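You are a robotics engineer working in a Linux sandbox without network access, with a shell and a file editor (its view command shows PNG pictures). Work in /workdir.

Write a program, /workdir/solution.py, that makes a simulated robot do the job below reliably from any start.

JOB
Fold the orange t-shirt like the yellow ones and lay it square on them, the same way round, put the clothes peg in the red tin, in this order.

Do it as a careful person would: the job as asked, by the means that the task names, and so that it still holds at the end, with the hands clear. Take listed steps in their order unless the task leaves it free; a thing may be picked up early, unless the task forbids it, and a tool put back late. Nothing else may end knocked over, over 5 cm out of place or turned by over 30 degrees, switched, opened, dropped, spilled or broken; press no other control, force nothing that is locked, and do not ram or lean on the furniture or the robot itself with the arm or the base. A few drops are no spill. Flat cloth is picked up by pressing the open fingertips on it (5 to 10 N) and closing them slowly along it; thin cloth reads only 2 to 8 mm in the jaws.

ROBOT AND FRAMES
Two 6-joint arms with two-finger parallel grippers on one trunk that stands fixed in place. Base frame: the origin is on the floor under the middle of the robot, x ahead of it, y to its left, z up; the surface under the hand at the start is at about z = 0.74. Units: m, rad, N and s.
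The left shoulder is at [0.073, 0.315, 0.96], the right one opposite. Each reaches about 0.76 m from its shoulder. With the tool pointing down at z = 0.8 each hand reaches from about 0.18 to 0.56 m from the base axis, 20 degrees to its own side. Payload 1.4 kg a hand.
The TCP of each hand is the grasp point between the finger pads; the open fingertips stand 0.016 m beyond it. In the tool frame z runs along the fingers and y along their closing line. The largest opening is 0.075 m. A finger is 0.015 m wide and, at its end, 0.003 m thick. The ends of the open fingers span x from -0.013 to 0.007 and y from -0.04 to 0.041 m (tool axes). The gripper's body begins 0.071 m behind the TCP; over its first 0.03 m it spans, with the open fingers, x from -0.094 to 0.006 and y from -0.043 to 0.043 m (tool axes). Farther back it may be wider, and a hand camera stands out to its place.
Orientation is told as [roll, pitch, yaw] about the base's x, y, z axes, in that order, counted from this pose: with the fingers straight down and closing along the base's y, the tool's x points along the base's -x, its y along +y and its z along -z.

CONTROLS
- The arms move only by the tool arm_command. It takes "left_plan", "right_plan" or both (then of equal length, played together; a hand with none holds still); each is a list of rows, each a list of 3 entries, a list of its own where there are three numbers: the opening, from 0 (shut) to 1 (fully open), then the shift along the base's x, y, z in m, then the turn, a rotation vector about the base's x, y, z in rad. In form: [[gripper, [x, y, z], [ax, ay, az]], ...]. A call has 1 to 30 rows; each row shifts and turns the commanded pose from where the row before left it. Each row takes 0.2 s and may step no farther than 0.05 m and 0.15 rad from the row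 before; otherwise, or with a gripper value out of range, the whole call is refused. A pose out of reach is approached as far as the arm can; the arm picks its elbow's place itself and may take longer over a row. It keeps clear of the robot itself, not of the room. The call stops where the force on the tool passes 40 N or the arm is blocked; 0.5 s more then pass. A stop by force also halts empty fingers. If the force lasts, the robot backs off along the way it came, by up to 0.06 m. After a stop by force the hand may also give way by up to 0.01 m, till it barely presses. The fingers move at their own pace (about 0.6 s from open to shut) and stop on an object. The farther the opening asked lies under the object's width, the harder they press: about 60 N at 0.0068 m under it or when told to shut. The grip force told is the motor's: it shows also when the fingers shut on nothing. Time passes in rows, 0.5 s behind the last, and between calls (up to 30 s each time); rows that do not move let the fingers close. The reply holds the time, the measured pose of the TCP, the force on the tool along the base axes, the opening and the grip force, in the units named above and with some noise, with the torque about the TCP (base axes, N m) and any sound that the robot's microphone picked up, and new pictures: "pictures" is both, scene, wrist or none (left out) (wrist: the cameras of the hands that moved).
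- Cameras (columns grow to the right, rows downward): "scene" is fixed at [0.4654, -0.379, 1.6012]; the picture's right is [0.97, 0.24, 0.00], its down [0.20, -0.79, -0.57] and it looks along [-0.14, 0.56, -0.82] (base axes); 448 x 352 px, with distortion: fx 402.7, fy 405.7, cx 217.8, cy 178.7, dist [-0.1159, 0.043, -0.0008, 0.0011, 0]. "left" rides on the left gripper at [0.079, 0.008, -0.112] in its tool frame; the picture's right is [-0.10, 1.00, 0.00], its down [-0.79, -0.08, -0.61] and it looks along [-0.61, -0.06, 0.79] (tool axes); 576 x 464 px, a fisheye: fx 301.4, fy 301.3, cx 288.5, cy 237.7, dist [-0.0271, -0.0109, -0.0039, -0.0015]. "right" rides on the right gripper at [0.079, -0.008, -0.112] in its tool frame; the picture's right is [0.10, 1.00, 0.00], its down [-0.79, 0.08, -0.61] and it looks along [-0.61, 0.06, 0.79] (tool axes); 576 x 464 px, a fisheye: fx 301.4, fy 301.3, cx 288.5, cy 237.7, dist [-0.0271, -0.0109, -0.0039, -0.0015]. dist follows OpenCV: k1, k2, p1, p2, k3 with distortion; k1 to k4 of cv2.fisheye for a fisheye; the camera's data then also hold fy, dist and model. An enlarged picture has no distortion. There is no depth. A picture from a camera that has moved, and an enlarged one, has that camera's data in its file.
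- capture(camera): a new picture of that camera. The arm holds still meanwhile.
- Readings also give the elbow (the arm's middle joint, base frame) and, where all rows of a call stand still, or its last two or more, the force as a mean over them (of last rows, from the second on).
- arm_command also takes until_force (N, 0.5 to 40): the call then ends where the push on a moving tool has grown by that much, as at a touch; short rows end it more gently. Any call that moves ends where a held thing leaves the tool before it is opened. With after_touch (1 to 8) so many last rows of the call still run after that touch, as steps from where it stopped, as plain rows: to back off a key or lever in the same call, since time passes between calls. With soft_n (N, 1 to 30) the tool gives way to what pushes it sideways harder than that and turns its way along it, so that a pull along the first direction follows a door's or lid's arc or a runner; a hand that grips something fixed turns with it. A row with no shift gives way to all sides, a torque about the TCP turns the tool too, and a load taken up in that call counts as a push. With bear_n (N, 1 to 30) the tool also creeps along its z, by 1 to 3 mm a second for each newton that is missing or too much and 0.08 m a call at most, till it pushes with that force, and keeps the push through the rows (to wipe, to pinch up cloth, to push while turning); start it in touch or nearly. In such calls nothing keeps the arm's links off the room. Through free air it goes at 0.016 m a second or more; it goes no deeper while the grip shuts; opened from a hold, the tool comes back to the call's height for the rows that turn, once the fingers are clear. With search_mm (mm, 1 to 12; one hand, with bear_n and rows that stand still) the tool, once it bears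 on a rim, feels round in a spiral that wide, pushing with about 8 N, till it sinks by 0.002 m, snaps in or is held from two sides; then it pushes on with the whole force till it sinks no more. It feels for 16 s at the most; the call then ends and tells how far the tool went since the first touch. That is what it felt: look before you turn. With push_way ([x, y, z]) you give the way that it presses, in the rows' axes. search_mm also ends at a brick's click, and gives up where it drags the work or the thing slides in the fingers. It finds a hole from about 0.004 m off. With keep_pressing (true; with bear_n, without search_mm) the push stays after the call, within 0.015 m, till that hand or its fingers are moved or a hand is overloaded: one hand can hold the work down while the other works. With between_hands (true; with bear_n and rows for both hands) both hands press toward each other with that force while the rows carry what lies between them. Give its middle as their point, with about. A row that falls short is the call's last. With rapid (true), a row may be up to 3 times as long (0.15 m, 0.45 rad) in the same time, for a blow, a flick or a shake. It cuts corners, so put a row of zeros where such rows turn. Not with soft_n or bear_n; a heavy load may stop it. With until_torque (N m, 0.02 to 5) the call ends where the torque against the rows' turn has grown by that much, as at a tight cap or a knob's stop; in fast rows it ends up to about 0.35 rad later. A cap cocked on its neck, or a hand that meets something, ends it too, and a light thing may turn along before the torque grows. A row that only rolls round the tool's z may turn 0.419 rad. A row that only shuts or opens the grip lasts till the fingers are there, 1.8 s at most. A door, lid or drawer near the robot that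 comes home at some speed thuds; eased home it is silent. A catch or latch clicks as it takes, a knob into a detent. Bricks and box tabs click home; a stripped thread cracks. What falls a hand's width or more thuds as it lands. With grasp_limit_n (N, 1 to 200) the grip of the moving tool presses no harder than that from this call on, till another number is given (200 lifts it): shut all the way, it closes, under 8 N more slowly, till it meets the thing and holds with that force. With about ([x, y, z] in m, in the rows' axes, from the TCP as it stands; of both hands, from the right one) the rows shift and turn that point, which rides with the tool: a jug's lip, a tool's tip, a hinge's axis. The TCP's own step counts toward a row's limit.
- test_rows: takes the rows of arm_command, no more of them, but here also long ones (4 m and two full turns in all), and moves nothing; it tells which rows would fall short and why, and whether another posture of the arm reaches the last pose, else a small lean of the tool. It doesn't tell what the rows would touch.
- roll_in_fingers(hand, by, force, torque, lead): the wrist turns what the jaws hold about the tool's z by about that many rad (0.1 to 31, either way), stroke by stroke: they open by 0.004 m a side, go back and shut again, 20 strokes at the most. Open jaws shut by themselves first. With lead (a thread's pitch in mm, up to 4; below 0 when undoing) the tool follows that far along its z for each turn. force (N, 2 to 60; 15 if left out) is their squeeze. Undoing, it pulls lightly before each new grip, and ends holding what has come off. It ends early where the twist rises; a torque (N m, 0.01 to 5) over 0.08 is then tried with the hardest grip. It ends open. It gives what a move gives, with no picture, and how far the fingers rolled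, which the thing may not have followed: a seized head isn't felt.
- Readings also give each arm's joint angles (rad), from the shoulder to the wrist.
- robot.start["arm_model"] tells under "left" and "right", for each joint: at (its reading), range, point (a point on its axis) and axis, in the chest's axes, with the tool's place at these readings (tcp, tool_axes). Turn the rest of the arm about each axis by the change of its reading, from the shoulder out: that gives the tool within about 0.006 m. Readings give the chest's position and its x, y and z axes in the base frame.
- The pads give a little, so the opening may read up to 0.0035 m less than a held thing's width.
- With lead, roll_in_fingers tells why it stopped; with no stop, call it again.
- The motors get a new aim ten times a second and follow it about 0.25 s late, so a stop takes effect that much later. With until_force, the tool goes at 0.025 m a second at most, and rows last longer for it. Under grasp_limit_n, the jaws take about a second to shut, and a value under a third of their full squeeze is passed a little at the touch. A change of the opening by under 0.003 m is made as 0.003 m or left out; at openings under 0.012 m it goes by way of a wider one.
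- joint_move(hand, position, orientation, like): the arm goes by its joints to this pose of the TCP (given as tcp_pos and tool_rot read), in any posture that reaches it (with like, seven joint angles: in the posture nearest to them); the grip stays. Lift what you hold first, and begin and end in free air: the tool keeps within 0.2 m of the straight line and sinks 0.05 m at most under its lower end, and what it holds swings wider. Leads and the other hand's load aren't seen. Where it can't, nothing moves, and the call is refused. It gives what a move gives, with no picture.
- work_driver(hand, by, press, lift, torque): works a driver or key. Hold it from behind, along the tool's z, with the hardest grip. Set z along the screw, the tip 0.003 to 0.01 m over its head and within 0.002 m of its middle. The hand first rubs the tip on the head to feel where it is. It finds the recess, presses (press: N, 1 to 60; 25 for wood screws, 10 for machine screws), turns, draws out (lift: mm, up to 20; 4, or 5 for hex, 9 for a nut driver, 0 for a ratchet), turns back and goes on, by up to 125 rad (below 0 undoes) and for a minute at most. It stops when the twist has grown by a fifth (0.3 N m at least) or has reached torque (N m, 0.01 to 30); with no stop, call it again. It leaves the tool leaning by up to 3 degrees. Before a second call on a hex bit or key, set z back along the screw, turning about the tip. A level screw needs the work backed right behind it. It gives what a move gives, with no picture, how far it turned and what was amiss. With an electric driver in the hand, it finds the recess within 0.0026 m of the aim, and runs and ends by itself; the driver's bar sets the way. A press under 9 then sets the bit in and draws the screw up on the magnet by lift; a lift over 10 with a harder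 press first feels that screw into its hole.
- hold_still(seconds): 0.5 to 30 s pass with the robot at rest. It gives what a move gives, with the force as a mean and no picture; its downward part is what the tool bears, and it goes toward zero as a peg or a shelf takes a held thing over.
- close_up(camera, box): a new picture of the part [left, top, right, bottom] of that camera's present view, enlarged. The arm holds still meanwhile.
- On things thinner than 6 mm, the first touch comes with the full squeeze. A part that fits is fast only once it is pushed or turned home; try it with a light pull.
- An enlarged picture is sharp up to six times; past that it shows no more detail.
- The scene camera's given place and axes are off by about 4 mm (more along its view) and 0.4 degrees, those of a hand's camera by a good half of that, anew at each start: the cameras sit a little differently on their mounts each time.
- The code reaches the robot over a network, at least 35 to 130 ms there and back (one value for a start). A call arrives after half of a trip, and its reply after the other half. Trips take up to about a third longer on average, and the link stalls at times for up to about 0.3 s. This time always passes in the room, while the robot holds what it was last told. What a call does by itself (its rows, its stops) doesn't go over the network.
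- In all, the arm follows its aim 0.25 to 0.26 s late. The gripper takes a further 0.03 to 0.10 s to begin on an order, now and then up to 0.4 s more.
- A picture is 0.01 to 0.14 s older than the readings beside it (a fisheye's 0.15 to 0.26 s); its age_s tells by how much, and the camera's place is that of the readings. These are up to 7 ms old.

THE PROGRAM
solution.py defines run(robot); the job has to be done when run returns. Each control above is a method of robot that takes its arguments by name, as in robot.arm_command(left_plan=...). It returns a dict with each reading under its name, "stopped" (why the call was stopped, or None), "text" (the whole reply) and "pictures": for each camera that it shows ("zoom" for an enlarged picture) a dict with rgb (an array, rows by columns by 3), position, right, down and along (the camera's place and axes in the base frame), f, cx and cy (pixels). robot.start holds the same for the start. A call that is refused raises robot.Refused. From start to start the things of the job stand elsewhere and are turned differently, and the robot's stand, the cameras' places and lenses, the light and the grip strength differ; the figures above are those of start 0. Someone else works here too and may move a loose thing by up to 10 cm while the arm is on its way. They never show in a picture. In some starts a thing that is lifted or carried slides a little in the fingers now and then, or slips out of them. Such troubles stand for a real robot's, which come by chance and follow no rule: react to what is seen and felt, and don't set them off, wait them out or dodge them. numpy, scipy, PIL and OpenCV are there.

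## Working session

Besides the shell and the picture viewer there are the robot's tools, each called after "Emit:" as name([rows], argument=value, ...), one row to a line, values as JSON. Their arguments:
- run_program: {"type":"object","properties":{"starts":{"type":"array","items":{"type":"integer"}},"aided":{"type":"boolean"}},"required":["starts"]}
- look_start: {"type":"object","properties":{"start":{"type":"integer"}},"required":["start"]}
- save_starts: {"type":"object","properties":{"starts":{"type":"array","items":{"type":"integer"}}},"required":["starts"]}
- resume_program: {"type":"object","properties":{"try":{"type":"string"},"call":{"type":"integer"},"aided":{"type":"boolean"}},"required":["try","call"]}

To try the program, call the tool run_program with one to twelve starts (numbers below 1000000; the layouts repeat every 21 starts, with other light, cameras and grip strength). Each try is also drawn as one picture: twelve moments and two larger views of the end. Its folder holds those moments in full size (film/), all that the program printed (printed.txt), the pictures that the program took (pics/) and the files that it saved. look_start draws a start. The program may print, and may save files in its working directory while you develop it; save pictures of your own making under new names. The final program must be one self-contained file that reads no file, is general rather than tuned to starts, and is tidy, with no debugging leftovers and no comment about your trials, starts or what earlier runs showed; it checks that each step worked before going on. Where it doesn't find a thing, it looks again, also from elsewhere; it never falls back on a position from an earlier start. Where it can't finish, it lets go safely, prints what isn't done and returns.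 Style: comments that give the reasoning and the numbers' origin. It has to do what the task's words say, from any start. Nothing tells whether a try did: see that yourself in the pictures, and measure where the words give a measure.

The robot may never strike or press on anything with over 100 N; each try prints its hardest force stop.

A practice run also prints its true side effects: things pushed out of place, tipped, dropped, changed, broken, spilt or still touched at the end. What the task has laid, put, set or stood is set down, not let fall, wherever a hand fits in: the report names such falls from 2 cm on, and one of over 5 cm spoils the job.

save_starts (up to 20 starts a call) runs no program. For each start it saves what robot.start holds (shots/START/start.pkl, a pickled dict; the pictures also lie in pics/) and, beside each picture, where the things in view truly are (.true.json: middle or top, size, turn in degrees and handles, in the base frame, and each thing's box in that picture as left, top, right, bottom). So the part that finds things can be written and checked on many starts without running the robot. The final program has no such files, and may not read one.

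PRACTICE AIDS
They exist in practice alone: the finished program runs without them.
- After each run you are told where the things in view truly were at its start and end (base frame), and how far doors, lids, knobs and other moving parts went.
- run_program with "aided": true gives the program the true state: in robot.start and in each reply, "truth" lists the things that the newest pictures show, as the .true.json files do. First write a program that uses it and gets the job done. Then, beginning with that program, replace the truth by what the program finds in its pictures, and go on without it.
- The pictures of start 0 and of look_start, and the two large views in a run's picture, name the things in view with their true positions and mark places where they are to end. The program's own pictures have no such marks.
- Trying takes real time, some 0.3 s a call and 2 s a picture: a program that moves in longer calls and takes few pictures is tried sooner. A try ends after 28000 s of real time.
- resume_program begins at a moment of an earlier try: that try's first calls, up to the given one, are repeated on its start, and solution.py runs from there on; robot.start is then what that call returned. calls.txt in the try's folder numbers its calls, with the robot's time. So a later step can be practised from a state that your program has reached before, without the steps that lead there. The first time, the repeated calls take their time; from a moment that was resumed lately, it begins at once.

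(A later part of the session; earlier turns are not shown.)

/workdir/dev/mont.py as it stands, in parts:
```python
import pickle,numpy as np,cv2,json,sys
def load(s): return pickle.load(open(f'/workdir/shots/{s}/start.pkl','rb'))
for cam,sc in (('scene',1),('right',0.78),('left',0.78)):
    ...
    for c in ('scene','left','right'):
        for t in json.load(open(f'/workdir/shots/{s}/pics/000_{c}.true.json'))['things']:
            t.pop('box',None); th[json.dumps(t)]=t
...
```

```bash
cd /workdir; ls -R runs/003_start4; cut -c1-900 runs/003_start4/printed.txt | sed -e "s/'left_wrist_force.*'right_tcp_pos/ ... 'right_tcp_pos/"; cat runs/003_start4/calls.txt | cut -c1-200
```

```text
runs/003_start4:
calls.txt
film
film.png
pics
printed.txt
solution.py

runs/003_start4/film:
00_0s.png
01_0s.png
02_6s.png
03_6s.png
04_6s.png
05_6s.png
06_10s.png
07_10s.png
08_10s.png
09_10s.png
10_11s.png
11_11s.png

runs/003_start4/pics:
000_left.json
000_left.png
000_right.json
000_right.png
000_scene.json
000_scene.png
001_zoom.json
001_zoom.png
002_zoom.json
002_zoom.png
003_zoom.json
003_zoom.png
013_left.json
013_left.png
013_scene.json
013_scene.png
015_zoom.json
015_zoom.png
/workdir/runs/003_start4 ['.link', 'solution.py', 'printed.txt', 'pics']
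[{'name': 'orange t-shirt', 'centre': [0.492, -0.098, 0.742], 'corners': [[0.56, 0.171, 0.743], [0.234, 0.025, 0.742], [0.294, -0.303, 0.742], [0.65, -0.326, 0.743]], 'top_z': 0.749, 'own_corners': [[0.234, 0.025, 0.742], [0.294, -0.303, 0.742], [0.65, -0.326, 0.743], [0.56, 0.171, 0.743]], 'lies_open': 1.0, 'neck': [0.692, -0.062, 0.742]}, {'name': 'clothes peg', 'centre': [0.515, 0.396, 0.747], 'size': [0.084, 0.017, 0.015], 'yaw': -73.0, 'tilt': 0, 'foot_top_z': [0.74, 0.755]}, {'name': 'peg tin', 'top': [0.668, 0.339, 0.744], 'size': [0.134, 0.094], 'yaw': -112.0}, {'name': 'folded yellow t-shirt', 'centre': [0.336, 0.309, 0.771], 'size': [0.189, 0.229, 0.021], 'yaw': -88.0, 'tilt': 0, 'foot_top_z': [0.761, 0.782]}, {'name': 'folded yellow t-shirt', 'centre': [0.347, 0.302, 0.75], 'size': [0.189, 0.229, 0.021], 'yaw': -90.0, 'tilt': 0, 'foot_top_z': [0.738, 0.762]}]
3.51 times; it has an f, cx and cy of its own
{'position': array([1.1293, 0.3778, 1.4831]), 'right': array([-0.2143,  0.9768,  0.    ]), 'down': array([ 0.6696,  0.1469, -0.7281]), 'along': array([-0.7111, -0.156 , -0.6855]), 'f': 1229.0, 'cx': 74.0, 'cy': 171.3, 'age_s': 0.031} (352, 448, 3)
{'position': array([1.1293, 0.3778, 1.4831]), 'right': array([-0.2143,  0.9768,  0.    ]), 'down': array([ 0.6696,  0.1469, -0.7281]), 'along': array([-0.7111, -0.156 , -0.6855]), 'f': 328.4, 'cx': 218.0, 'cy': 178.3, 'age_s': 0.035} (352, 448, 3)
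{'stopped': None, 'time': 1.2, 'left_tcp_pos': [0.2134, 0.5124, 1.0106], 'left_tool_rot': [-0.012, -0.003, 0.018],  ... 'right_tcp_pos': [0.2689, -0.0082, 0.9517], 'right_tool_rot': [0.021, 0.009, 0.017], 'right_wrist_force': [0.6, -1.1, 0.4], 'right_mean force': [0.27, 0.11, -0.37], 'right_ft_torque': [-0.03, -0.01, -0.02], 'right_width': 0.075, 'right_finger_force': 0.1, 'right_joint angles': [0.848, 0.438, 0.0, 1.401, 1.292, 1.55, 0.833], "right joints allow a turn about the tool's z of": [1.222, -2.967]}
{'stopped': None, 'time': 2.2, 'left_tcp_pos': [0.2134, 0.5124, 1.0106], 'left_tool_rot': [-0.012, -0.003, 0.018],  ... 'right_tcp_pos': [0.2689, -0.0082, 0.9517], 'right_tool_rot': [0.021, 0.009, 0.017], 'right_wrist_force': [-0.4, 0.8, -0.6], 'right_mean force': [0.01, -0.11, -0.09], 'right_ft_torque': [-0.02, 0.01, -0.01], 'right_width': 0.075, 'right_finger_force': 0.0, 'right_joint angles': [0.848, 0.438, 0.0, 1.401, 1.292, 1.55, 0.833], "right joints allow a turn about the tool's z of": [1.222, -2.967]}
{'stopped': None, 'time': 3.2, 'left_tcp_pos': [0.2134, 0.5124, 1.0106], 'left_tool_rot': [-0.012, -0.003, 0.018],  ... 'right_tcp_pos': [0.2689, -0.0082, 0.9517], 'right_tool_rot': [0.021, 0.009, 0.017], 'right_wrist_force': [-0.5, -0.4, 0.3], 'right_mean force': [0.11, 0.0, 0.09], 'right_ft_torque': [0.02, 0.0, 0.02], 'right_width': 0.075, 'right_finger_force': 0.1, 'right_joint angles': [0.848, 0.438, 0.0, 1.401, 1.292, 1.55, 0.833], "right joints allow a turn about the tool's z of": [1.222, -2.967]}
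{'stopped': None, 'time': 4.1, 'left_tcp_pos': [0.2134, 0.5124, 1.0106], 'left_tool_rot': [-0.012, -0.003, 0.018],  ... 'right_tcp_pos': [0.2689, -0.0082, 0.9517], 'right_tool_rot': [0.021, 0.009, 0.017], 'right_wrist_force': [0.6, 0.0, 0.7], 'right_mean force': [-0.03, 0.43, 0.1], 'right_ft_torque': [-0.01, -0.01, -0.02], 'right_width': 0.075, 'right_finger_force': 0.0, 'right_joint angles': [0.848, 0.438, 0.0, 1.401, 1.292, 1.55, 0.833], "right joints allow a turn about the tool's z of": [1.222, -2.967]}
{'stopped': None, 'time': 5.7, 'left_tcp_pos': [0.2134, 0.5124, 1.0106], 'left_tool_rot': [-0.012, -0.003, 0.018],  ... 'right_tcp_pos': [0.3697, -0.0044, 0.955], 'right_tool_rot': [0.042, -0.021, 0.004], 'right_wrist_force': [-4.9, -4.2, -1.6], 'right_ft_torque': [0.05, -0.05, -0.06], 'right_width': 0.075, 'right_finger_force': 0.1, 'right_joint angles': [0.689, 0.763, 0.0, 0.869, 1.466, 1.552, 0.686], "right joints allow a turn about the tool's z of": [1.396, -0.349]}
time: 5.7
left_tcp_pos: [0.2134, 0.5124, 1.0106]
left_tool_rot: [-0.012, -0.003, 0.018]
left_wrist_force: [0.7, 0.5, 0.4]
left_ft_torque: [-0.01, 0.01, 0.05]
left_width: 0.075
left_finger_force: 0.0
left_joint angles: [-0.831, 0.082, 0.0, 1.62, 1.447, 1.56, -0.813]
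left_elbow: [0.0878, 0.3308, 1.2229]
right_tcp_pos: [0.3697, -0.0044, 0.955]
right_tool_rot: [0.042, -0.021, 0.004]
right_wrist_force: [-4.9, -4.2, -1.6]
right_ft_torque: [0.05, -0.05, -0.06]
right_width: 0.075
right_finger_force: 0.1
right_joint angles: [0.689, 0.763, 0.0, 0.869, 1.466, 1.552, 0.686]
right_elbow: [0.2159, -0.171, 1.1509]
right joints allow a turn about the tool's z of: [1.396, -0.349]
chest position: [0.0, 0.0, 0.9601]
chest axes: [[1.0, 0.0, 0.0], [0.0, 1.0, 0.0], [0.0, 0.0, 1.0]]
{'stopped': None, 'time': 6.7, 'left_tcp_pos': [0.2134, 0.5124, 1.0106], 'left_tool_rot': [-0.012, -0.003, 0.018],  ... 'right_tcp_pos': [0.3686, -0.0057, 0.9555], 'right_tool_rot': [0.033, -0.011, 0.014], 'right_wrist_force': [-4.6, -4.7, -3.1], 'right_ft_torque': [0.01, -0.06, -0.05], 'right_width': 0.075, 'right_finger_force': 0.1, 'right_joint angles': [0.689, 0.778, 0.0, 0.841, 1.494, 1.552, 0.675], "right joints allow a turn about the tool's z of": [1.396, -0.175]}
{'stopped': None, 'time': 7.7, 'left_tcp_pos': [0.2134, 0.5124, 1.0106], 'left_tool_rot': [-0.012, -0.003, 0.018],  ... 'right_tcp_pos': [0.3699, -0.006, 0.9566], 'right_tool_rot': [0.033, -0.011, 0.014], 'right_wrist_force': [-5.8, -3.9, -2.2], 'right_ft_torque': [-0.03, -0.03, -0.03], 'right_width': 0.075, 'right_finger_force': 0.0, 'right_joint angles': [0.688, 0.784, 0.0, 0.827, 1.503, 1.552, 0.674], "right joints allow a turn about the tool's z of": [1.396, -0.175]}
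{'stopped': None, 'time': 8.7, 'left_tcp_pos': [0.2134, 0.5124, 1.0106], 'left_tool_rot': [-0.012, -0.003, 0.018],  ... 'right_tcp_pos': [0.3714, -0.006, 0.9569], 'right_tool_rot': [0.033, -0.011, 0.014], 'right_wrist_force': [-5.1, -3.2, -2.7], 'right_ft_torque': [0.04, -0.03, -0.02], 'right_width': 0.075, 'right_finger_force': 0.1, 'right_joint angles': [0.686, 0.794, 0.0, 0.808, 1.511, 1.552, 0.672], "right joints allow a turn about the tool's z of": [1.396, 0.0]}
{'stopped': None, 'time': 10.4, 'left_tcp_pos': [0.2639, 0.4149, 1.0247], 'left_tool_rot': [-0.021, 0.014, 0.002],  ... 'right_tcp_pos': [0.3716, -0.0061, 0.9569], 'right_tool_rot': [0.033, -0.011, 0.014], 'right_wrist_force': [-4.9, -3.1, -1.7], 'right_ft_torque': [0.04, -0.03, 0.01], 'right_width': 0.075, 'right_finger_force': 0.1, 'right_joint angles': [0.686, 0.794, 0.0, 0.808, 1.511, 1.552, 0.672], "left joints allow a turn about the tool's z of": [1.047, -2.094]}
right hand would fall short: row 1 (row 1: joint 4 at its end (1 is at the shoulder); short by 0.435 m and 0.0 rad; no clear posture reaches the last pose from here)
{'position': array([0.1852, 0.4251, 1.1373]), 'right': array([ 0.0924,  0.9955, -0.0215]), 'down': array([ 0.7967, -0.061 ,  0.6013]), 'along': array([ 0.5972, -0.0727, -0.7988]), 'f': 254.5, 'cx': 283.7, 'cy': 437.4, 'age_s': 0.202} (576, 576, 3)
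1 0.1 s close_up
2 0.2 s close_up
3 0.2 s close_up
4 1.2 s arm_command
5 2.2 s arm_command
6 3.2 s arm_command
7 4.1 s arm_command
8 5.7 s arm_command
9 6.7 s arm_command
10 7.7 s arm_command
11 8.7 s arm_command
12 10.4 s arm_command
13 10.5 s test_rows
14 10.6 s close_up
```

View /workdir/runs/003_start4/pics/001_zoom.png

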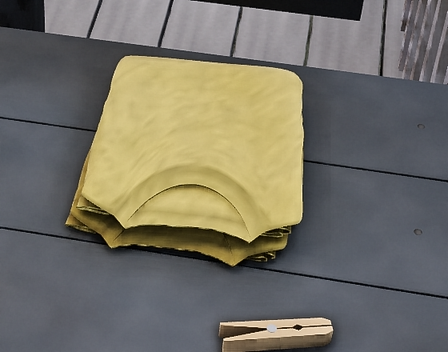

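View /workdir/runs/003_start4/pics/002_zoom.png

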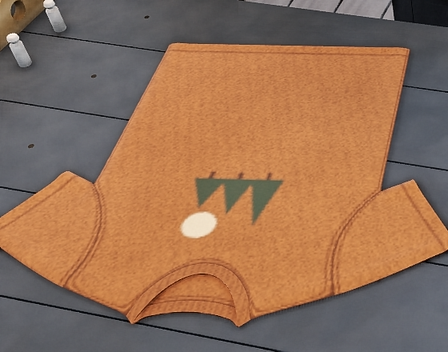

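View /workdir/runs/003_start4/film.png

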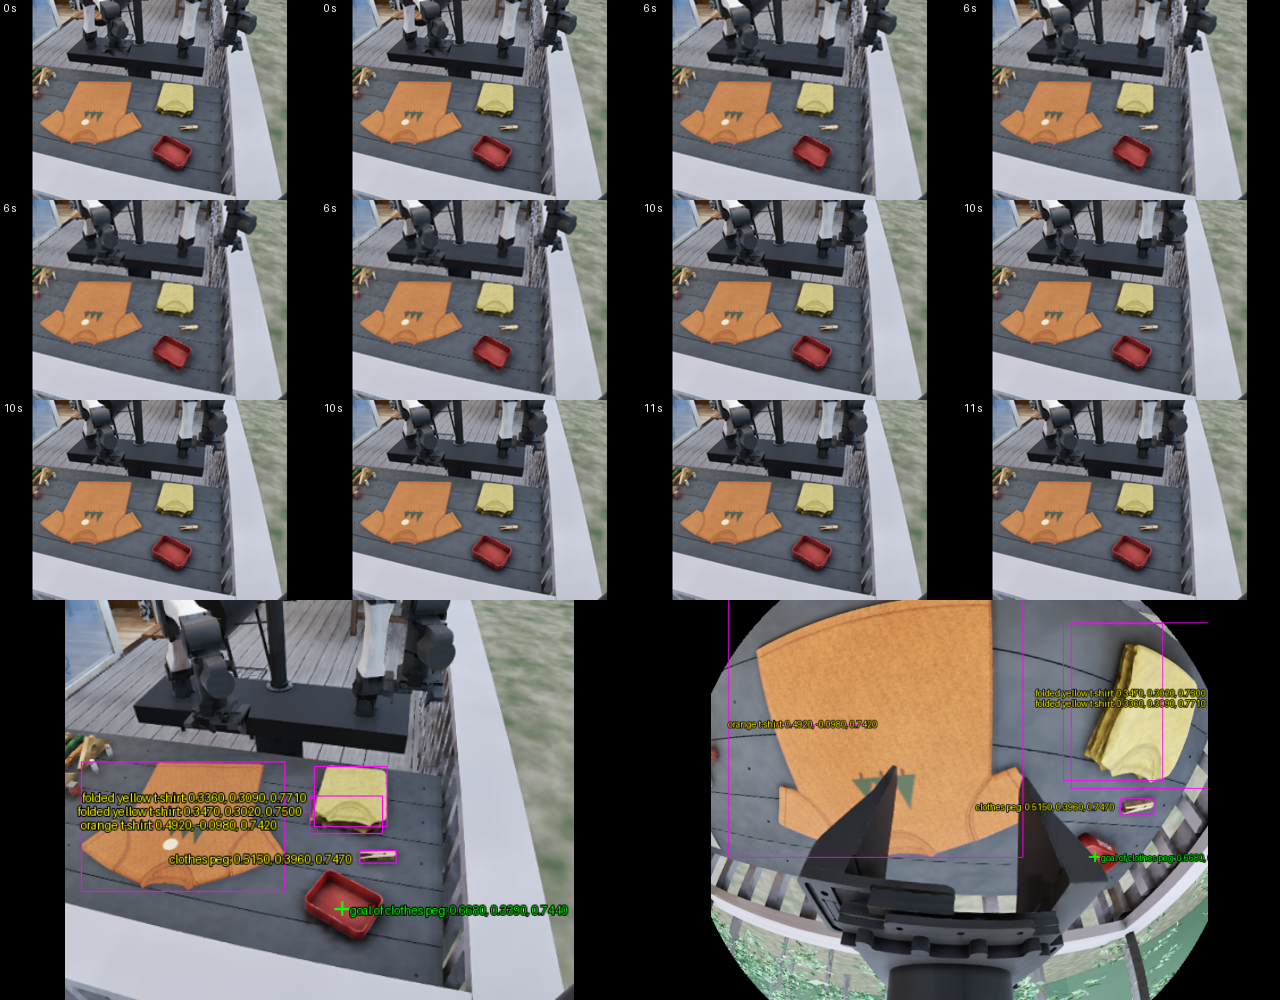

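View /workdir/runs/003_start4/pics/015_zoom.png

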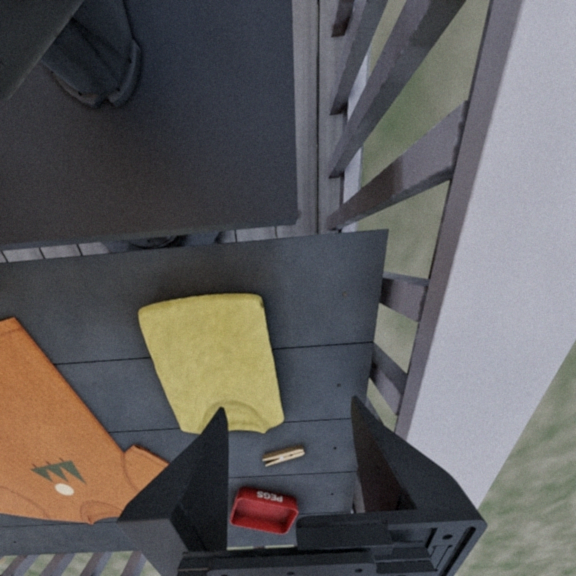

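```bash
cd /workdir; cat > dev/base.py <<'E'
import numpy as np, cv2, pickle, json
from scipy.spatial.transform import Rotation as Rot
DOWN=np.diag([-1.,1.,-1.])
def load(s): return pickle.load(open(f'/workdir/shots/{s}/start.pkl','rb'))
def truth(s):
    th={}
    for c in ('scene','left','right'):
        for t in json.load(open(f'/workdir/shots/{s}/pics/000_{c}.true.json'))['things']:
            t.pop('box',None); th[json.dumps(t)]=t
    return list(th.values())
def loadpic(path):
    p=json.load(open(path+'.json')); p={k:(np.array(v) if isinstance(v,list) else v) for k,v in p.items()}
    p['rgb']=cv2.imread(path+'.png')[:,:,::-1].copy(); return p
def project(p,X):
    d=np.asarray(X,float)-p['position']
    x,y,z=d@p['right'],d@p['down'],d@p['along']
    fy=p.get('fy',p['f'])
    if p.get('model')=='fisheye':
        r=np.hypot(x,y); t=np.arctan2(r,z); k=p['dist']
        td=t*(1+k[0]*t**2+k[1]*t**4+k[2]*t**6+k[3]*t**8); s=td/np.maximum(r,1e-9)
        u,v=x*s,y*s; ok=t<1.15
    else:
        ok=z>0.01; z=np.where(ok,z,1); u,v=x/z,y/z
        if 'dist' in p and p.get('model')=='radial':
            k1,k2,p1,p2,k3=p['dist']; r2=u*u+v*v; ok=ok&(r2<1.2); g=1+k1*r2+k2*r2**2+k3*r2**3
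            u,v=u*g+2*p1*u*v+p2*(r2+2*u*u), v*g+p1*(r2+2*v*v)+2*p2*u*v
    return np.stack([np.where(ok,p['f']*u+p['cx'],-1e4),np.where(ok,fy*v+p['cy'],-1e4)],-1)
def ortho(p,z=0.742,x0=0.0,x1=0.95,y0=-0.7,y1=0.7,res=0.002):
    xs=np.arange(x1,x0,-res); ys=np.arange(y1,y0,-res)
    X,Y=np.meshgrid(xs,ys,indexing='ij')
    uv=project(p,np.stack([X,Y,np.full_like(X,z)],-1)).astype(np.float32)
    return cv2.remap(p['rgb'],uv[...,0],uv[...,1],cv2.INTER_LINEAR)
def grid(im,x0=0.0,x1=0.95,y0=-0.7,y1=0.7,res=0.002,step=0.1):
    im=im.copy(); o=im.copy()
    for x in np.arange(np.ceil(x0/step)*step,x1,step):
        r=int(round((x1-x)/res)); cv2.line(o,(0,r),(im.shape[1],r),(0,255,255),1); cv2.putText(im,f'{x:.2f}',(2,r-2),0,0.35,(255,255,0),1)
    for y in np.arange(np.ceil(y0/step)*step,y1,step):
        c=int(round((y1-y)/res)); cv2.line(o,(c,0),(c,im.shape[0]),(0,255,255),1); cv2.putText(im,f'{y:.2f}',(c+2,10),0,0.35,(255,255,0),1)
    return cv2.addWeighted(im,0.75,o,0.25,0)
def save(n,im): cv2.imwrite(n,im[:,:,::-1])
E
cat > dev/o1.py <<'E'
from base import *
ims=[grid(ortho(load(s)['pictures']['scene'])) for s in (17,21,3,42)]
save('o.png',np.vstack([np.hstack(ims[:2]),np.hstack(ims[2:])]))
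E
cd dev; python3 o1.py
```

```text
(no output)
```

View /workdir/dev/o.png

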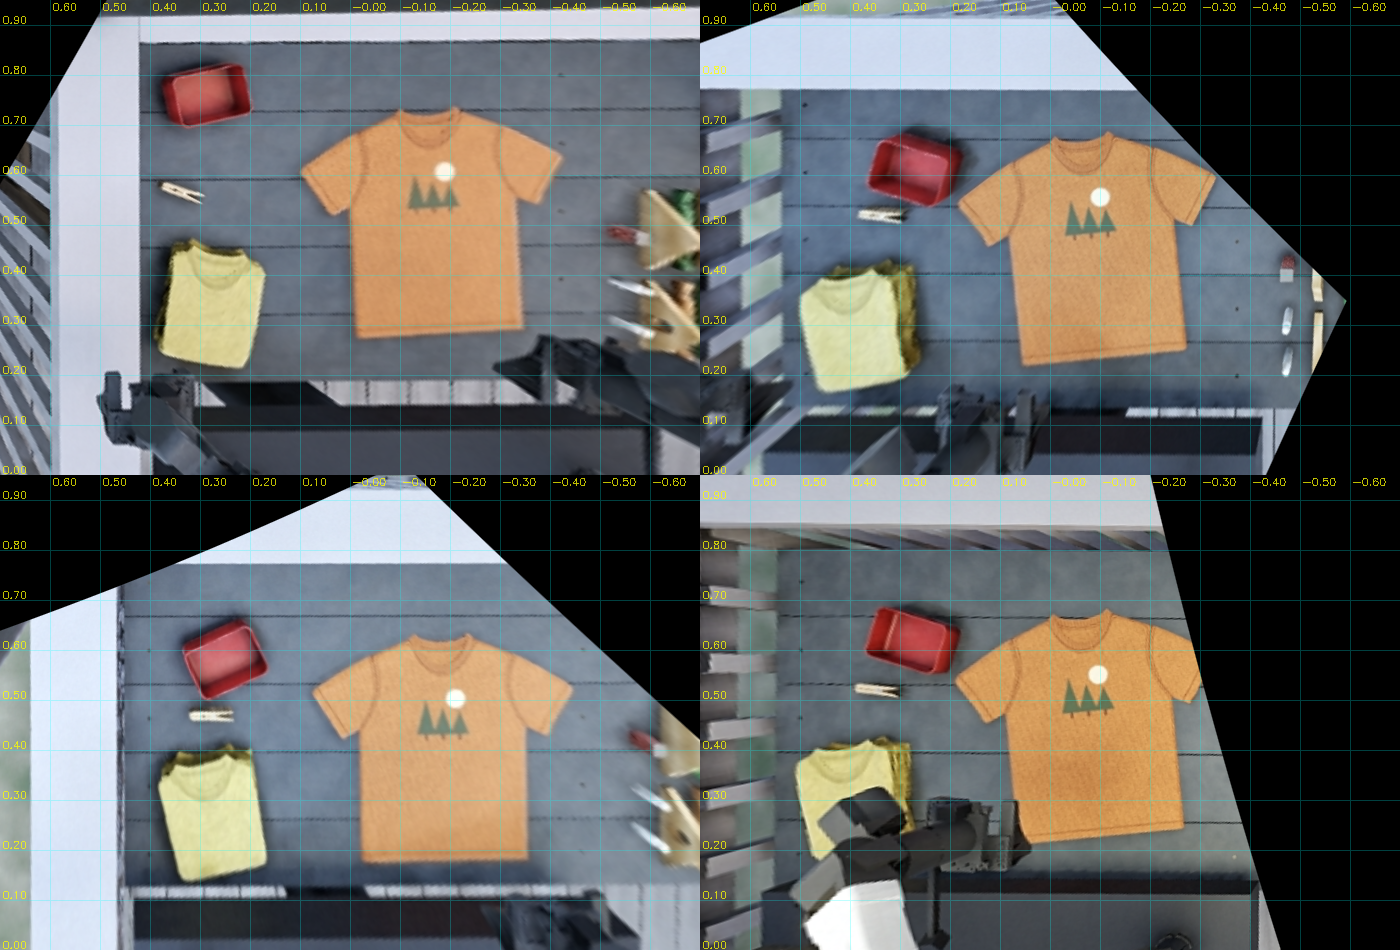

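```bash
cd /workdir; cat > dev/core.py <<'E'
import numpy as np, cv2, time
from scipy.spatial.transform import Rotation as Rot
DOWN=np.diag([-1.,1.,-1.])
SIDES=('left','right')
def rot(v): return Rot.from_rotvec(v).as_matrix()
def rvec(R): return Rot.from_matrix(R).as_rotvec()
def tool(yaw=0.,pitch=0.,roll=0.):
    "pitch>0: fingers point away from the camera side (outward); roll>0: fingers point to tool +y"
    return rot([0,0,yaw])@rot([0,-pitch,0])@rot([roll,0,0])@DOWN
class Kin:
    def __init__(s,m,chest):
        k=[0,1,3,4,5,6]
        s.at=np.array(m['at'])[k]; s.rng=np.array(m['range'])[k]
        s.ax=np.array(m['axis'])[k]; s.ax/=np.linalg.norm(s.ax,axis=1)[:,None]
        s.pt=np.array(m['point'])[k]+chest; s.tcp=np.array(m['tcp'])+chest
        u,_,v=np.linalg.svd(np.array(m['tool_axes']).T); s.R=u@v
    def fk(s,q,full=False):
        R=np.eye(3); t=np.zeros(3); P=[];A=[]
        E=Rot.from_rotvec(s.ax*(q-s.at)[:,None]).as_matrix()
        for i in range(6):
            P.append(R@s.pt[i]+t); A.append(R@s.ax[i])
            t=t+R@(s.pt[i]-E[i]@s.pt[i]); R=R@E[i]
        if full: return R@s.tcp+t,R@s.R,np.array(P),np.array(A)
        return R@s.tcp+t,R@s.R
    def ik(s,p,R,q):
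        q=np.array(q,float)
        for _ in range(60):
            p1,R1,P,A=s.fk(q,True)
            e=np.r_[p-p1,0.2*rvec(R@R1.T)]
            if np.linalg.norm(e)<2e-4: break
            J=np.vstack([np.cross(A,p1-P).T,0.2*A.T])
            d=J.T@np.linalg.solve(J@J.T+1e-4*np.eye(6),e)
            d*=min(1,0.4/np.abs(d).max())
            q=np.clip(q+d,s.rng[:,0],s.rng[:,1])
        return q,np.linalg.norm(e)
class Bot:
    def __init__(s,robot):
        s.r=robot; s.last=robot.start
        s.grip={h:min(1.,s.last[h+'_width']/0.075) if s.last[h+'_finger_force']<5 else 0. for h in SIDES}
    def pos(s,h): return np.array(s.last[h+'_tcp_pos'])
    def R(s,h): return Rot.from_euler('xyz',s.last[h+'_tool_rot']).as_matrix()@DOWN
    def q(s,h): return np.array(s.last[h+'_joint angles'])[[0,1,3,4,5,6]]
    def say(s,tag,hs=SIDES):
        L=s.last
        for h in hs: print(f"{L['time']:6.1f} {tag:10s} {h[0]} p={L[h+'_tcp_pos']} r={L[h+'_tool_rot']} F={L[h+'_wrist_force']} w={L[h+'_width']} g={L[h+'_finger_force']}",L['stopped'] or '',*[f'{k}: {v}' for k,v in L.items() if k.startswith(h+' ') and 'joints allow' not in k or 'sound' in k])
    def cmd(s,**kw):
        s.last=s.r.arm_command(**kw); return s.last
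    def path(s,way,speed=0.12,turn=0.5,**kw):
        "way: hand -> list of (pos,R); all hands the same number"
        rows={h:[] for h in way}; cur={h:(s.pos(h),s.R(h)) for h in way}
        for i in range(len(next(iter(way.values())))):
            d={h:(np.array(way[h][i][0])-cur[h][0],rvec(way[h][i][1]@cur[h][1].T)) for h in way}
            n=int(max(1,np.ceil(max(max(np.linalg.norm(a)/speed,np.linalg.norm(b)/turn) for a,b in d.values())/0.2)))
            for h in way:
                rows[h]+=[[s.grip[h],(d[h][0]/n).tolist(),(d[h][1]/n).tolist()]]*n
                cur[h]=(np.array(way[h][i][0]),way[h][i][1])
        N=len(next(iter(rows.values())))
        for i in range(0,N,30):
            s.cmd(**{h+'_plan':rows[h][i:i+30] for h in way},**kw)
            if s.last['stopped']: break
        return s.last
    def go(s,speed=0.2,turn=0.7,**tg): return s.path({h:[v] for h,v in tg.items()},speed,turn)
    def shift(s,speed=0.1,kw={},**tg): return s.path({h:[(s.pos(h)+v,s.R(h))] for h,v in tg.items()},speed,**kw)
    def hold(s,hs,grips,**kw):
        s.cmd(**{h+'_plan':[[float(g),[0,0,0],[0,0,0]] for g in grips] for h in hs},**kw)
        for h in hs: s.grip[h]=float(grips[-1])
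    def zoom(s,pts):
        p=s.cam; uv=project(p,np.array(pts,float)); H,W=p['rgb'].shape[:2]
        a=np.clip(uv.min(0),0,[W,H]); b=np.clip(uv.max(0),0,[W,H])
        return s.r.close_up(camera='scene',box=[int(a[0]),int(a[1]),int(b[0]),int(b[1])])['pictures']['zoom']
    def near(s,c,d=0.1): return s.zoom([np.array(c)+d*np.array([i,j,k]) for i in(-1,1) for j in(-1,1) for k in(-.6,.6)])
def project(p,X):
    d=np.asarray(X,float)-p['position']
    x,y,z=d@p['right'],d@p['down'],d@p['along']
    fy=p.get('fy',p['f'])
    if p.get('model')=='fisheye':
        r=np.hypot(x,y); t=np.arctan2(r,z); k=p['dist']
        td=t*(1+k[0]*t**2+k[1]*t**4+k[2]*t**6+k[3]*t**8); s=td/np.maximum(r,1e-9)
        u,v=x*s,y*s; ok=t<1.15
    else:
        ok=z>0.01; z=np.where(ok,z,1); u,v=x/z,y/z
        if 'dist' in p and p.get('model')=='radial':
            k1,k2,p1,p2,k3=p['dist']; r2=u*u+v*v; ok=ok&(r2<1.2); g=1+k1*r2+k2*r2**2+k3*r2**3
            u,v=u*g+2*p1*u*v+p2*(r2+2*u*u), v*g+p1*(r2+2*v*v)+2*p2*u*v
    return np.stack([np.where(ok,p['f']*u+p['cx'],-1e4),np.where(ok,fy*v+p['cy'],-1e4)],-1)
E
cat > dev/reach.py <<'E'
from base import *
from core import *
st=load(0); K={h:Kin(st['arm_model'][h],np.array(st['chest position'])) for h in SIDES}
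for s in (1,2,3):
    t=load(s)
    for h in SIDES:
        p,R=K[h].fk(np.array(t[h+'_joint angles'])[[0,1,3,4,5,6]]); print(np.round(p-t[h+'_tcp_pos'],4), np.round(rvec(R@(Rot.from_euler('xyz',t[h+'_tool_rot']).as_matrix()@DOWN).T),4))
k=K['right']
for z in (0.755,0.8,0.9,1.0,1.1,1.2):
  for pitch in (-20,0,15,30,45,60,90):
    ok=[]
    for r in np.arange(0.0,0.8,0.01):
        q,e=k.ik(np.array([0.06+r,-0.3,z]),tool(0,np.radians(pitch)),[0,0.5,1.4,1.2,1.57,0])
        if e<1e-3: ok.append(r)
    print(z,pitch,(round(min(ok),2),round(max(ok),2),len(ok)) if ok else None,end=' | ')
  print()
E
cd dev; python3 reach.py
cat > e1.py <<'E'
def run(robot):
    b=Bot(robot); b.cam=robot.start['pictures']['scene']
    t=robot.start['truth'][0]; c=np.array(t['own_corners']); o=(c[0]+c[1])/2; u=np.array(t['neck'])-o; u[2]=0; u/=np.linalg.norm(u); v=np.cross([0,0,1],u)
    yaw=np.arctan2(u[1],u[0]); h='right'
    for (uu,vv,op,H) in ((0.03,-0.095,0.5,0.08),(0.22,0.0,1.0,0.2)):
        t0=time.time()
        P=o+uu*u+vv*v
        b.grip[h]=op
        b.go(right=(P+[0,0,0.05],tool(yaw))); b.say('above',[h])
        b.go(right=(P+[0,0,0.035],tool(yaw))); b.say('above',[h])
        b.cmd(right_plan=[[op,[0,0,-0.005],[0,0,0]]]*10,until_force=5); b.say('touch',[h]); print(b.last['text'])
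        b.hold([h],[op]*5,bear_n=7); b.say('bear',[h])
        b.near(P,0.06)
        b.hold([h],list(np.linspace(op,0,10))+[0,0],bear_n=7); b.say('shut',[h]); print(b.last['text'])
        b.near(P,0.06)
        b.shift(right=[0,0,H]); b.say('lift',[h])
        b.near(P+[0,0,H/2],0.06+H/2); robot.capture(camera='right')
        b.shift(right=[0,0,-H+0.01]); b.say('down',[h])
        b.hold([h],[op]*3)
        b.shift(right=[0,0,0.1]); b.say('up',[h])
        b.near(P,0.15); print(b.last.get('truth'), time.time()-t0)
E
cat > mk.sh <<'E'
#!/bin/bash
cd /workdir/dev; cat "$@" > ../solution.py; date
E
chmod +x mk.sh; ./mk.sh core.py e1.py
cat > sheet.py <<'E'
import sys,glob,cv2,numpy as np,os
run=sorted(glob.glob(f'/workdir/runs/{int(sys.argv[1]):03d}_*'))[0]
pat=sys.argv[2] if len(sys.argv)>2 else '*'
fs=[f for f in sorted(glob.glob(f'{run}/pics/{pat}.png')) if not os.path.basename(f).startswith('000')]
if len(sys.argv)>3: a,b=map(int,sys.argv[3].split(':')); fs=fs[a:b]
cols=int(sys.argv[4]) if len(sys.argv)>4 else (4 if len(fs)>6 else 3)
W=int(sys.argv[5]) if len(sys.argv)>5 else 400; H=int(W*352/448)
ims=[]
for f in fs:
    im=cv2.resize(cv2.imread(f),(W,H),interpolation=cv2.INTER_AREA); cv2.putText(im,os.path.basename(f)[:-4],(3,15),0,0.5,(0,0,255),2); ims.append(im)
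while len(ims)%cols: ims.append(np.zeros_like(ims[0]))
cv2.imwrite('/workdir/dev/o.png',np.vstack([np.hstack(ims[i:i+cols]) for i in range(0,len(ims),cols)])); print(len(fs))
E
```

```text
[0.     0.0002 0.0001] [ 0.0015 -0.0007  0.0012]
[-0.0004 -0.     -0.0001] [0.0004 0.0008 0.0018]
[-0.      0.0005  0.0004] [ 0.0007 -0.0016  0.0011]
[0.0004 0.0005 0.0003] [ 0.0019 -0.0011  0.0001]
[-0.0001 -0.0002  0.    ] [-0.0009  0.0005  0.0019]
[-0.0002 -0.0001  0.0003] [-0.001  -0.0009  0.0002]
0.755 -20 (np.float64(0.0), np.float64(0.4), 41) | 0.755 0 (np.float64(0.06), np.float64(0.49), 44) | 0.755 15 (np.float64(0.12), np.float64(0.55), 44) | 0.755 30 (np.float64(0.19), np.float64(0.61), 43) | 0.755 45 (np.float64(0.25), np.float64(0.67), 43) | 0.755 60 (np.float64(0.32), np.float64(0.72), 41) | 0.755 90 (np.float64(0.58), np.float64(0.75), 18) | 
0.8 -20 (np.float64(0.0), np.float64(0.39), 40) | 0.8 0 (np.float64(0.01), np.float64(0.48), 48) | 0.8 15 (np.float64(0.02), np.float64(0.55), 51) | 0.8 30 (np.float64(0.15), np.float64(0.61), 47) | 0.8 45 (np.float64(0.24), np.float64(0.67), 44) | 0.8 60 (np.float64(0.3), np.float64(0.72), 43) | 0.8 90 (np.float64(0.56), np.float64(0.76), 21) | 
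0.9 -20 (np.float64(0.0), np.float64(0.33), 34) | 0.9 0 (np.float64(0.0), np.float64(0.45), 46) | 0.9 15 (np.float64(0.01), np.float64(0.52), 52) | 0.9 30 (np.float64(0.04), np.float64(0.59), 56) | 0.9 45 (np.float64(0.11), np.float64(0.65), 55) | 0.9 60 (np.float64(0.18), np.float64(0.71), 54) | 0.9 90 (np.float64(0.47), np.float64(0.77), 31) | 
1.0 -20 None | 1.0 0 (np.float64(0.09), np.float64(0.35), 27) | 1.0 15 (np.float64(0.07), np.float64(0.46), 40) | 1.0 30 (np.float64(0.05), np.float64(0.54), 50) | 1.0 45 (np.float64(0.04), np.float64(0.61), 58) | 1.0 60 (np.float64(0.11), np.float64(0.68), 58) | 1.0 90 (np.float64(0.24), np.float64(0.77), 53) | 
1.1 -20 None | 1.1 0 None | 1.1 15 None | 1.1 30 (np.float64(0.12), np.float64(0.46), 35) | 1.1 45 (np.float64(0.07), np.float64(0.54), 48) | 1.1 60 (np.float64(0.03), np.float64(0.62), 60) | 1.1 90 (np.float64(0.18), np.float64(0.74), 57) | 
1.2 -20 None | 1.2 0 None | 1.2 15 None | 1.2 30 None | 1.2 45 (np.float64(0.17), np.float64(0.42), 26) | 1.2 60 (np.float64(0.08), np.float64(0.53), 46) | 1.2 90 (np.float64(0.0), np.float64(0.69), 70) | 
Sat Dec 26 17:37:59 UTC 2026
```

Emit:
run_program(starts=[4], aided=true)

```text
start 4: the program ran to its end; ended at 42 s after 28 calls; force stops 0; side effects: line tee is still touched; picture: runs/004_start4/film.png
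truly, at the start (base frame, m): orange t-shirt middle [0.492, -0.098, 0.742], its own corners (two of the hem, then the upper outer ends) [[0.234, 0.025, 0.742], [0.294, -0.303, 0.742], [0.65, -0.326, 0.743], [0.56, 0.171, 0.743]], the middle of its top edge [0.692, -0.062, 0.742], 100% lying open; clothes peg middle [0.515, 0.396, 0.747], turned -73.0 degrees; peg tin top [0.668, 0.339, 0.744], turned -112.0 degrees; folded yellow t-shirt middle [0.336, 0.309, 0.771], turned -88.0 degrees; folded yellow t-shirt middle [0.347, 0.302, 0.75], turned -90.0 degrees
truly, at the end (base frame, m): orange t-shirt middle [0.475, -0.123, 0.748], its own corners (two of the hem, then the upper outer ends) [[0.281, -0.006, 0.742], [0.308, -0.22, 0.742], [0.632, -0.297, 0.741], [0.457, 0.07, 0.742]], the middle of its top edge [0.65, -0.097, 0.752], 66% lying open; clothes peg middle [0.515, 0.396, 0.747], turned -73.0 degrees; peg tin top [0.668, 0.339, 0.744], turned -112.0 degrees; folded yellow t-shirt middle [0.336, 0.309, 0.771], turned -88.0 degrees; folded yellow t-shirt middle [0.347, 0.302, 0.75], turned -90.0 degrees; chimney middle [0.47, -0.475, 0.759], turned -90.0 degrees; porch post middle [0.37, -0.475, 0.764], turned -90.0 degrees; porch post middle [0.29, -0.475, 0.764], turned -90.0 degrees; plain gable middle [0.475, -0.535, 0.777], turned 0.0 degrees
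.447, 1.56, -0.813]
left_elbow: [0.0878, 0.3308, 1.2229]
right_tcp_pos: [0.4754, -0.1, 0.7584]
right_tool_rot: [0.0, 0.038, 0.164]
right_wrist_force: [5.0, 1.7, 9.5]
right_mean force: [4.82, 2.15, 8.29]
right_ft_torque: [-0.05, -0.03, -0.02]
right_width: 0.0065
right_finger_force: 8.3
right_joint angles: [0.421, 1.206, 0.0, 0.833, 1.14, 1.562, 0.257]
right_elbow: [0.3029, -0.1909, 1.054]
right joints allow a turn about the tool's z of: [1.745, -2.269]
chest position: [-0.0001, 0.0, 0.9601]
chest axes: [[1.0, 0.0, 0.0001], [0.0, 1.0, 0.0], [-0.0001, 0.0, 1.0]]
  34.8 lift       r p=[0.4689, -0.1032, 0.8526] r=[-0.01, 0.077, 0.166] F=[0.7, 0.5, -2.2] w=0.006 g=5.3  right hand out of reach, approached as far as the arm can: row 8 (row 8: joint 4 at its end (1 is at the shoulder); short by 0.02 m and 0.0 rad)
  37.5 down       r p=[0.4753, -0.0999, 0.7573] r=[0.002, 0.03, 0.164] F=[-6.9, -3.2, 23.9] w=0.006 g=5.6 
  41.7 up         r p=[0.4695, -0.1009, 0.765] r=[0.0, 0.054, 0.166] F=[1.7, 0.8, -1.2] w=0.0747 g=0.1 
[{'name': 'orange t-shirt', 'centre': [0.475, -0.123, 0.748], 'corners': [[0.282, -0.006, 0.742], [0.307, -0.241, 0.748], [0.625, -0.307, 0.742], [0.648, -0.042, 0.747]], 'top_z': 0.778, 'own_corners': [[0.282, -0.006, 0.742], [0.308, -0.22, 0.742], [0.632, -0.297, 0.741], [0.457, 0.07, 0.742]], 'lies_open': 0.66, 'neck': [0.65, -0.096, 0.751]}, {'name': 'clothes peg', 'centre': [0.515, 0.396, 0.747], 'size': [0.084, 0.017, 0.015], 'yaw': -73.0, 'tilt': 0, 'foot_top_z': [0.74, 0.755]}, {'name': 'peg tin', 'top': [0.668, 0.339, 0.744], 'size': [0.134, 0.094], 'yaw': -112.0}, {'name': 'folded yellow t-shirt', 'centre': [0.336, 0.309, 0.771], 'size': [0.189, 0.229, 0.021], 'yaw': -88.0, 'tilt': 0, 'foot_top_z': [0.761, 0.782]}, {'name': 'folded yellow t-shirt', 'centre':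 [0.347, 0.302, 0.75], 'size': [0.189, 0.229, 0.021], 'yaw': -90.0, 'tilt': 0, 'foot_top_z': [0.738, 0.762]}, {'name': 'chimney', 'centre': [0.47, -0.475, 0.759], 'size': [0.025, 0.025, 0.038], 'yaw': -90.0, 'tilt': 0, 'foot_top_z': [0.74, 0.778]}, {'name': 'porch post', 'centre': [0.37, -0.475, 0.764], 'size': [0.016, 0.016, 0.048], 'yaw': -90.0, 'tilt': 0, 'foot_top_z': [0.74, 0.788]}, {'name': 'porch post', 'centre': [0.29, -0.475, 0.764], 'size': [0.016, 0.016, 0.048], 'yaw': -90.0, 'tilt': 0, 'foot_top_z': [0.74, 0.788]}, {'name': 'plain gable', 'centre': [0.475, -0.535, 0.777], 'size': [0.156, 0.016, 0.073], 'yaw': 0.0, 'tilt': 0, 'foot_top_z': [0.74, 0.813]}] 130.31513786315918
```

```bash
cd /workdir; grep -E '^ +[0-9]+\.[0-9] |bear|press|touch|^[a-z ]+: [a-z]' runs/004_start4/printed.txt | cut -c1-260 | grep -v "^\[{"; grep -o '\] [0-9.]*$' runs/004_start4/printed.txt; python3 dev/sheet.py 4
```

```text
   2.0 above      r p=[0.3082, -0.2243, 0.8015] r=[0.009, 0.01, 0.145] F=[1.1, 0.3, 0.0] w=0.038 g=0.1 
   2.7 above      r p=[0.3114, -0.2261, 0.776] r=[0.009, -0.002, 0.201] F=[-0.4, 0.9, 0.8] w=0.038 g=0.1 
   4.5 touch      r p=[0.3153, -0.2247, 0.7579] r=[0.012, -0.017, 0.206] F=[-0.7, -0.4, 4.0] w=0.038 g=0.1 stopped in row 6 (right hand): the force on the tool changed by as much as was asked; the commanded pose now lies on the row's line, as far along as the 
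   6.1 bear       r p=[0.3154, -0.2248, 0.7577] r=[0.012, -0.017, 0.206] F=[-1.3, 0.8, 6.4] w=0.038 g=0.0 
  10.1 shut       r p=[0.3159, -0.2249, 0.7573] r=[0.012, -0.019, 0.206] F=[-1.2, -1.1, 9.2] w=0.003 g=49.7 
  11.6 lift       r p=[0.3166, -0.2253, 0.8152] r=[0.012, -0.021, 0.204] F=[-0.6, 0.3, -1.9] w=0.003 g=50.1 
  13.2 down       r p=[0.3156, -0.2246, 0.7636] r=[0.012, -0.018, 0.206] F=[0.6, 0.3, 1.7] w=0.003 g=49.8 
  16.1 up         r p=[0.3118, -0.2258, 0.8449] r=[0.012, -0.012, 0.208] F=[-0.4, -0.4, -1.9] w=0.037 g=0.1 
  18.0 above      r p=[0.4951, -0.0959, 0.8101] r=[0.026, -0.065, 0.189] F=[-6.1, -2.9, -0.5] w=0.075 g=0.0 
  18.8 above      r p=[0.4761, -0.0999, 0.7857] r=[0.0, 0.029, 0.169] F=[0.8, 0.0, -0.6] w=0.075 g=0.0 
  21.4 touch      r p=[0.475, -0.1002, 0.7594] r=[-0.002, 0.044, 0.164] F=[0.9, -0.8, 2.9] w=0.075 g=0.1 stopped in row 10 (right hand): the force on the tool changed by as much as was asked; the commanded pose now lies on the row's line, as far along as the t
  22.9 bear       r p=[0.4751, -0.1001, 0.7591] r=[-0.002, 0.042, 0.164] F=[2.2, 0.9, 3.6] w=0.075 g=0.0 
  32.4 shut       r p=[0.4754, -0.1, 0.7584] r=[0.0, 0.038, 0.164] F=[5.0, 1.7, 9.5] w=0.0065 g=8.3 
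  34.8 lift       r p=[0.4689, -0.1032, 0.8526] r=[-0.01, 0.077, 0.166] F=[0.7, 0.5, -2.2] w=0.006 g=5.3  right hand out of reach, approached as far as the arm can: row 8 (row 8: joint 4 at its end (1 is at the shoulder); short by 0.02 m and 0.0 rad)
  37.5 down       r p=[0.4753, -0.0999, 0.7573] r=[0.002, 0.03, 0.164] F=[-6.9, -3.2, 23.9] w=0.006 g=5.6 
  41.7 up         r p=[0.4695, -0.1009, 0.765] r=[0.0, 0.054, 0.166] F=[1.7, 0.8, -1.2] w=0.0747 g=0.1 
] 64.50906944274902
] 130.31513786315918
10
```

View /workdir/dev/o.png

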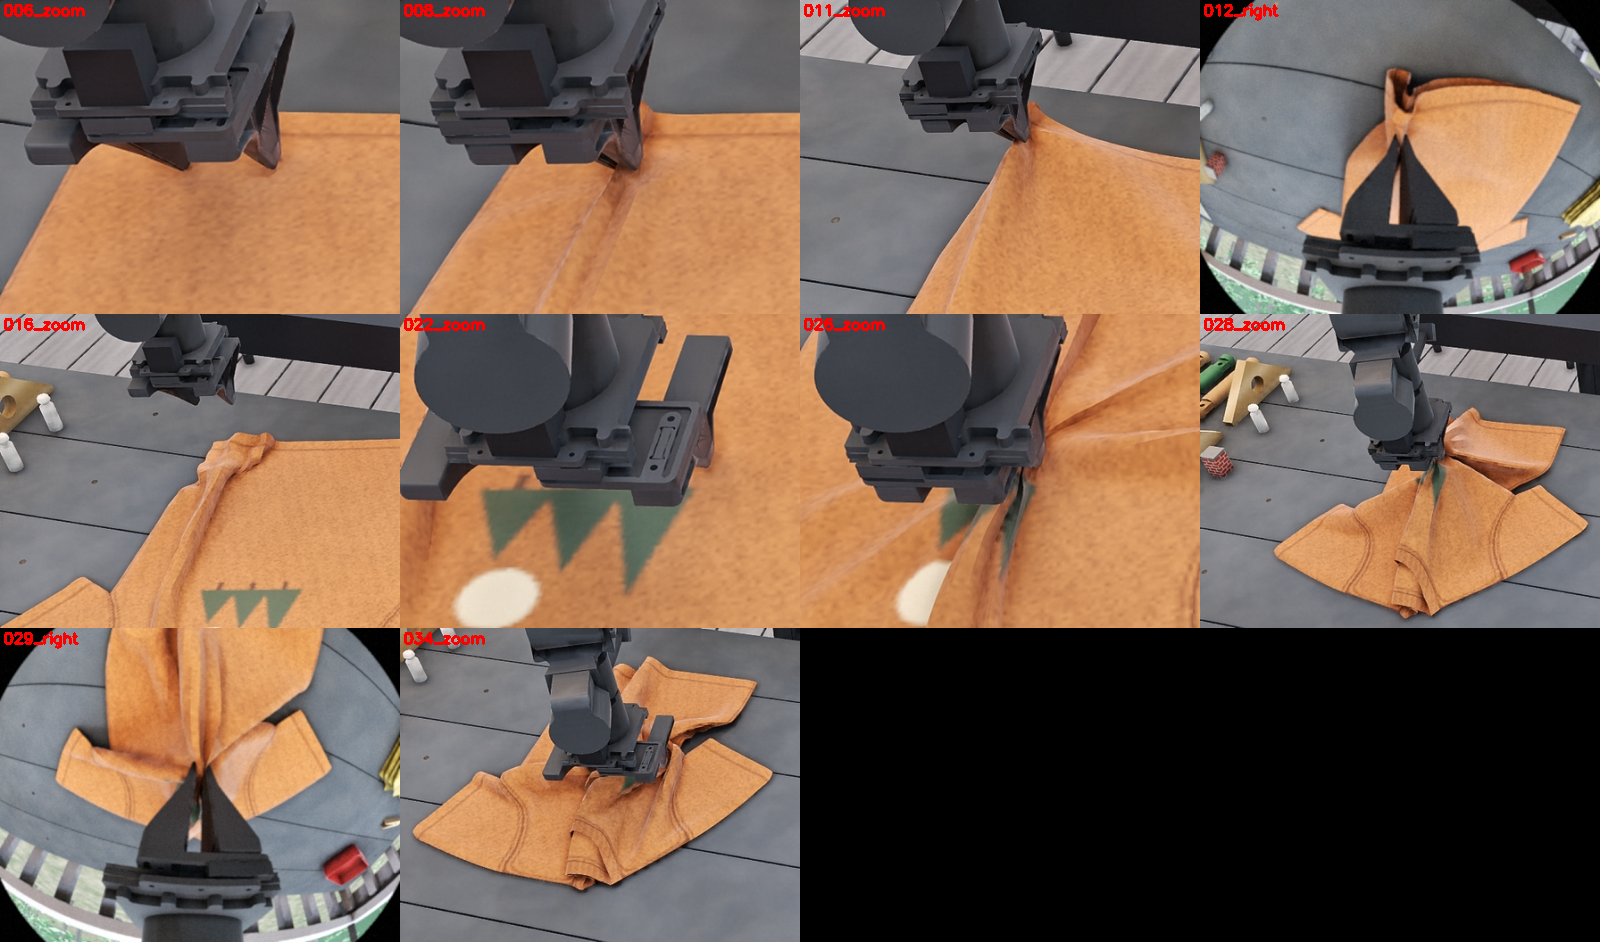

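```bash
cd /workdir/dev; cat > o2.py <<'E'
from base import *
import sys
def box(im,p,lo,hi,col,S):
    import itertools
    for ax in range(3):
        o=[i for i in range(3) if i!=ax]
        for a,b in itertools.product((0,1),(0,1)):
            P=np.zeros((30,3)); P[:,ax]=np.linspace(lo[ax],hi[ax],30); P[:,o[0]]=(lo,hi)[a][o[0]]; P[:,o[1]]=(lo,hi)[b][o[1]]
            uv=project(p,P); uv=uv[uv[:,0]>-1e3]
            cv2.polylines(im,[((uv+.5)*S*8).astype(np.int32)],False,col,1,cv2.LINE_AA,3)
ims=[]
for s in (1,17,42,9,16,20):
    p=load(s)['pictures']['scene']; S=1.25
    im=cv2.resize(p['rgb'],None,fx=S,fy=S,interpolation=cv2.INTER_CUBIC)
    im=(255*(im/255.)**0.7).astype(np.uint8)
    box(im,p,[-0.06,-0.39,0.82],[0.195,0.39,0.875],(255,0,0),S)
    ims.append(im)
save('o.png',np.vstack([np.hstack(ims[:3]),np.hstack(ims[3:])]))
E
python3 o2.py
```

```text
(no output)
```

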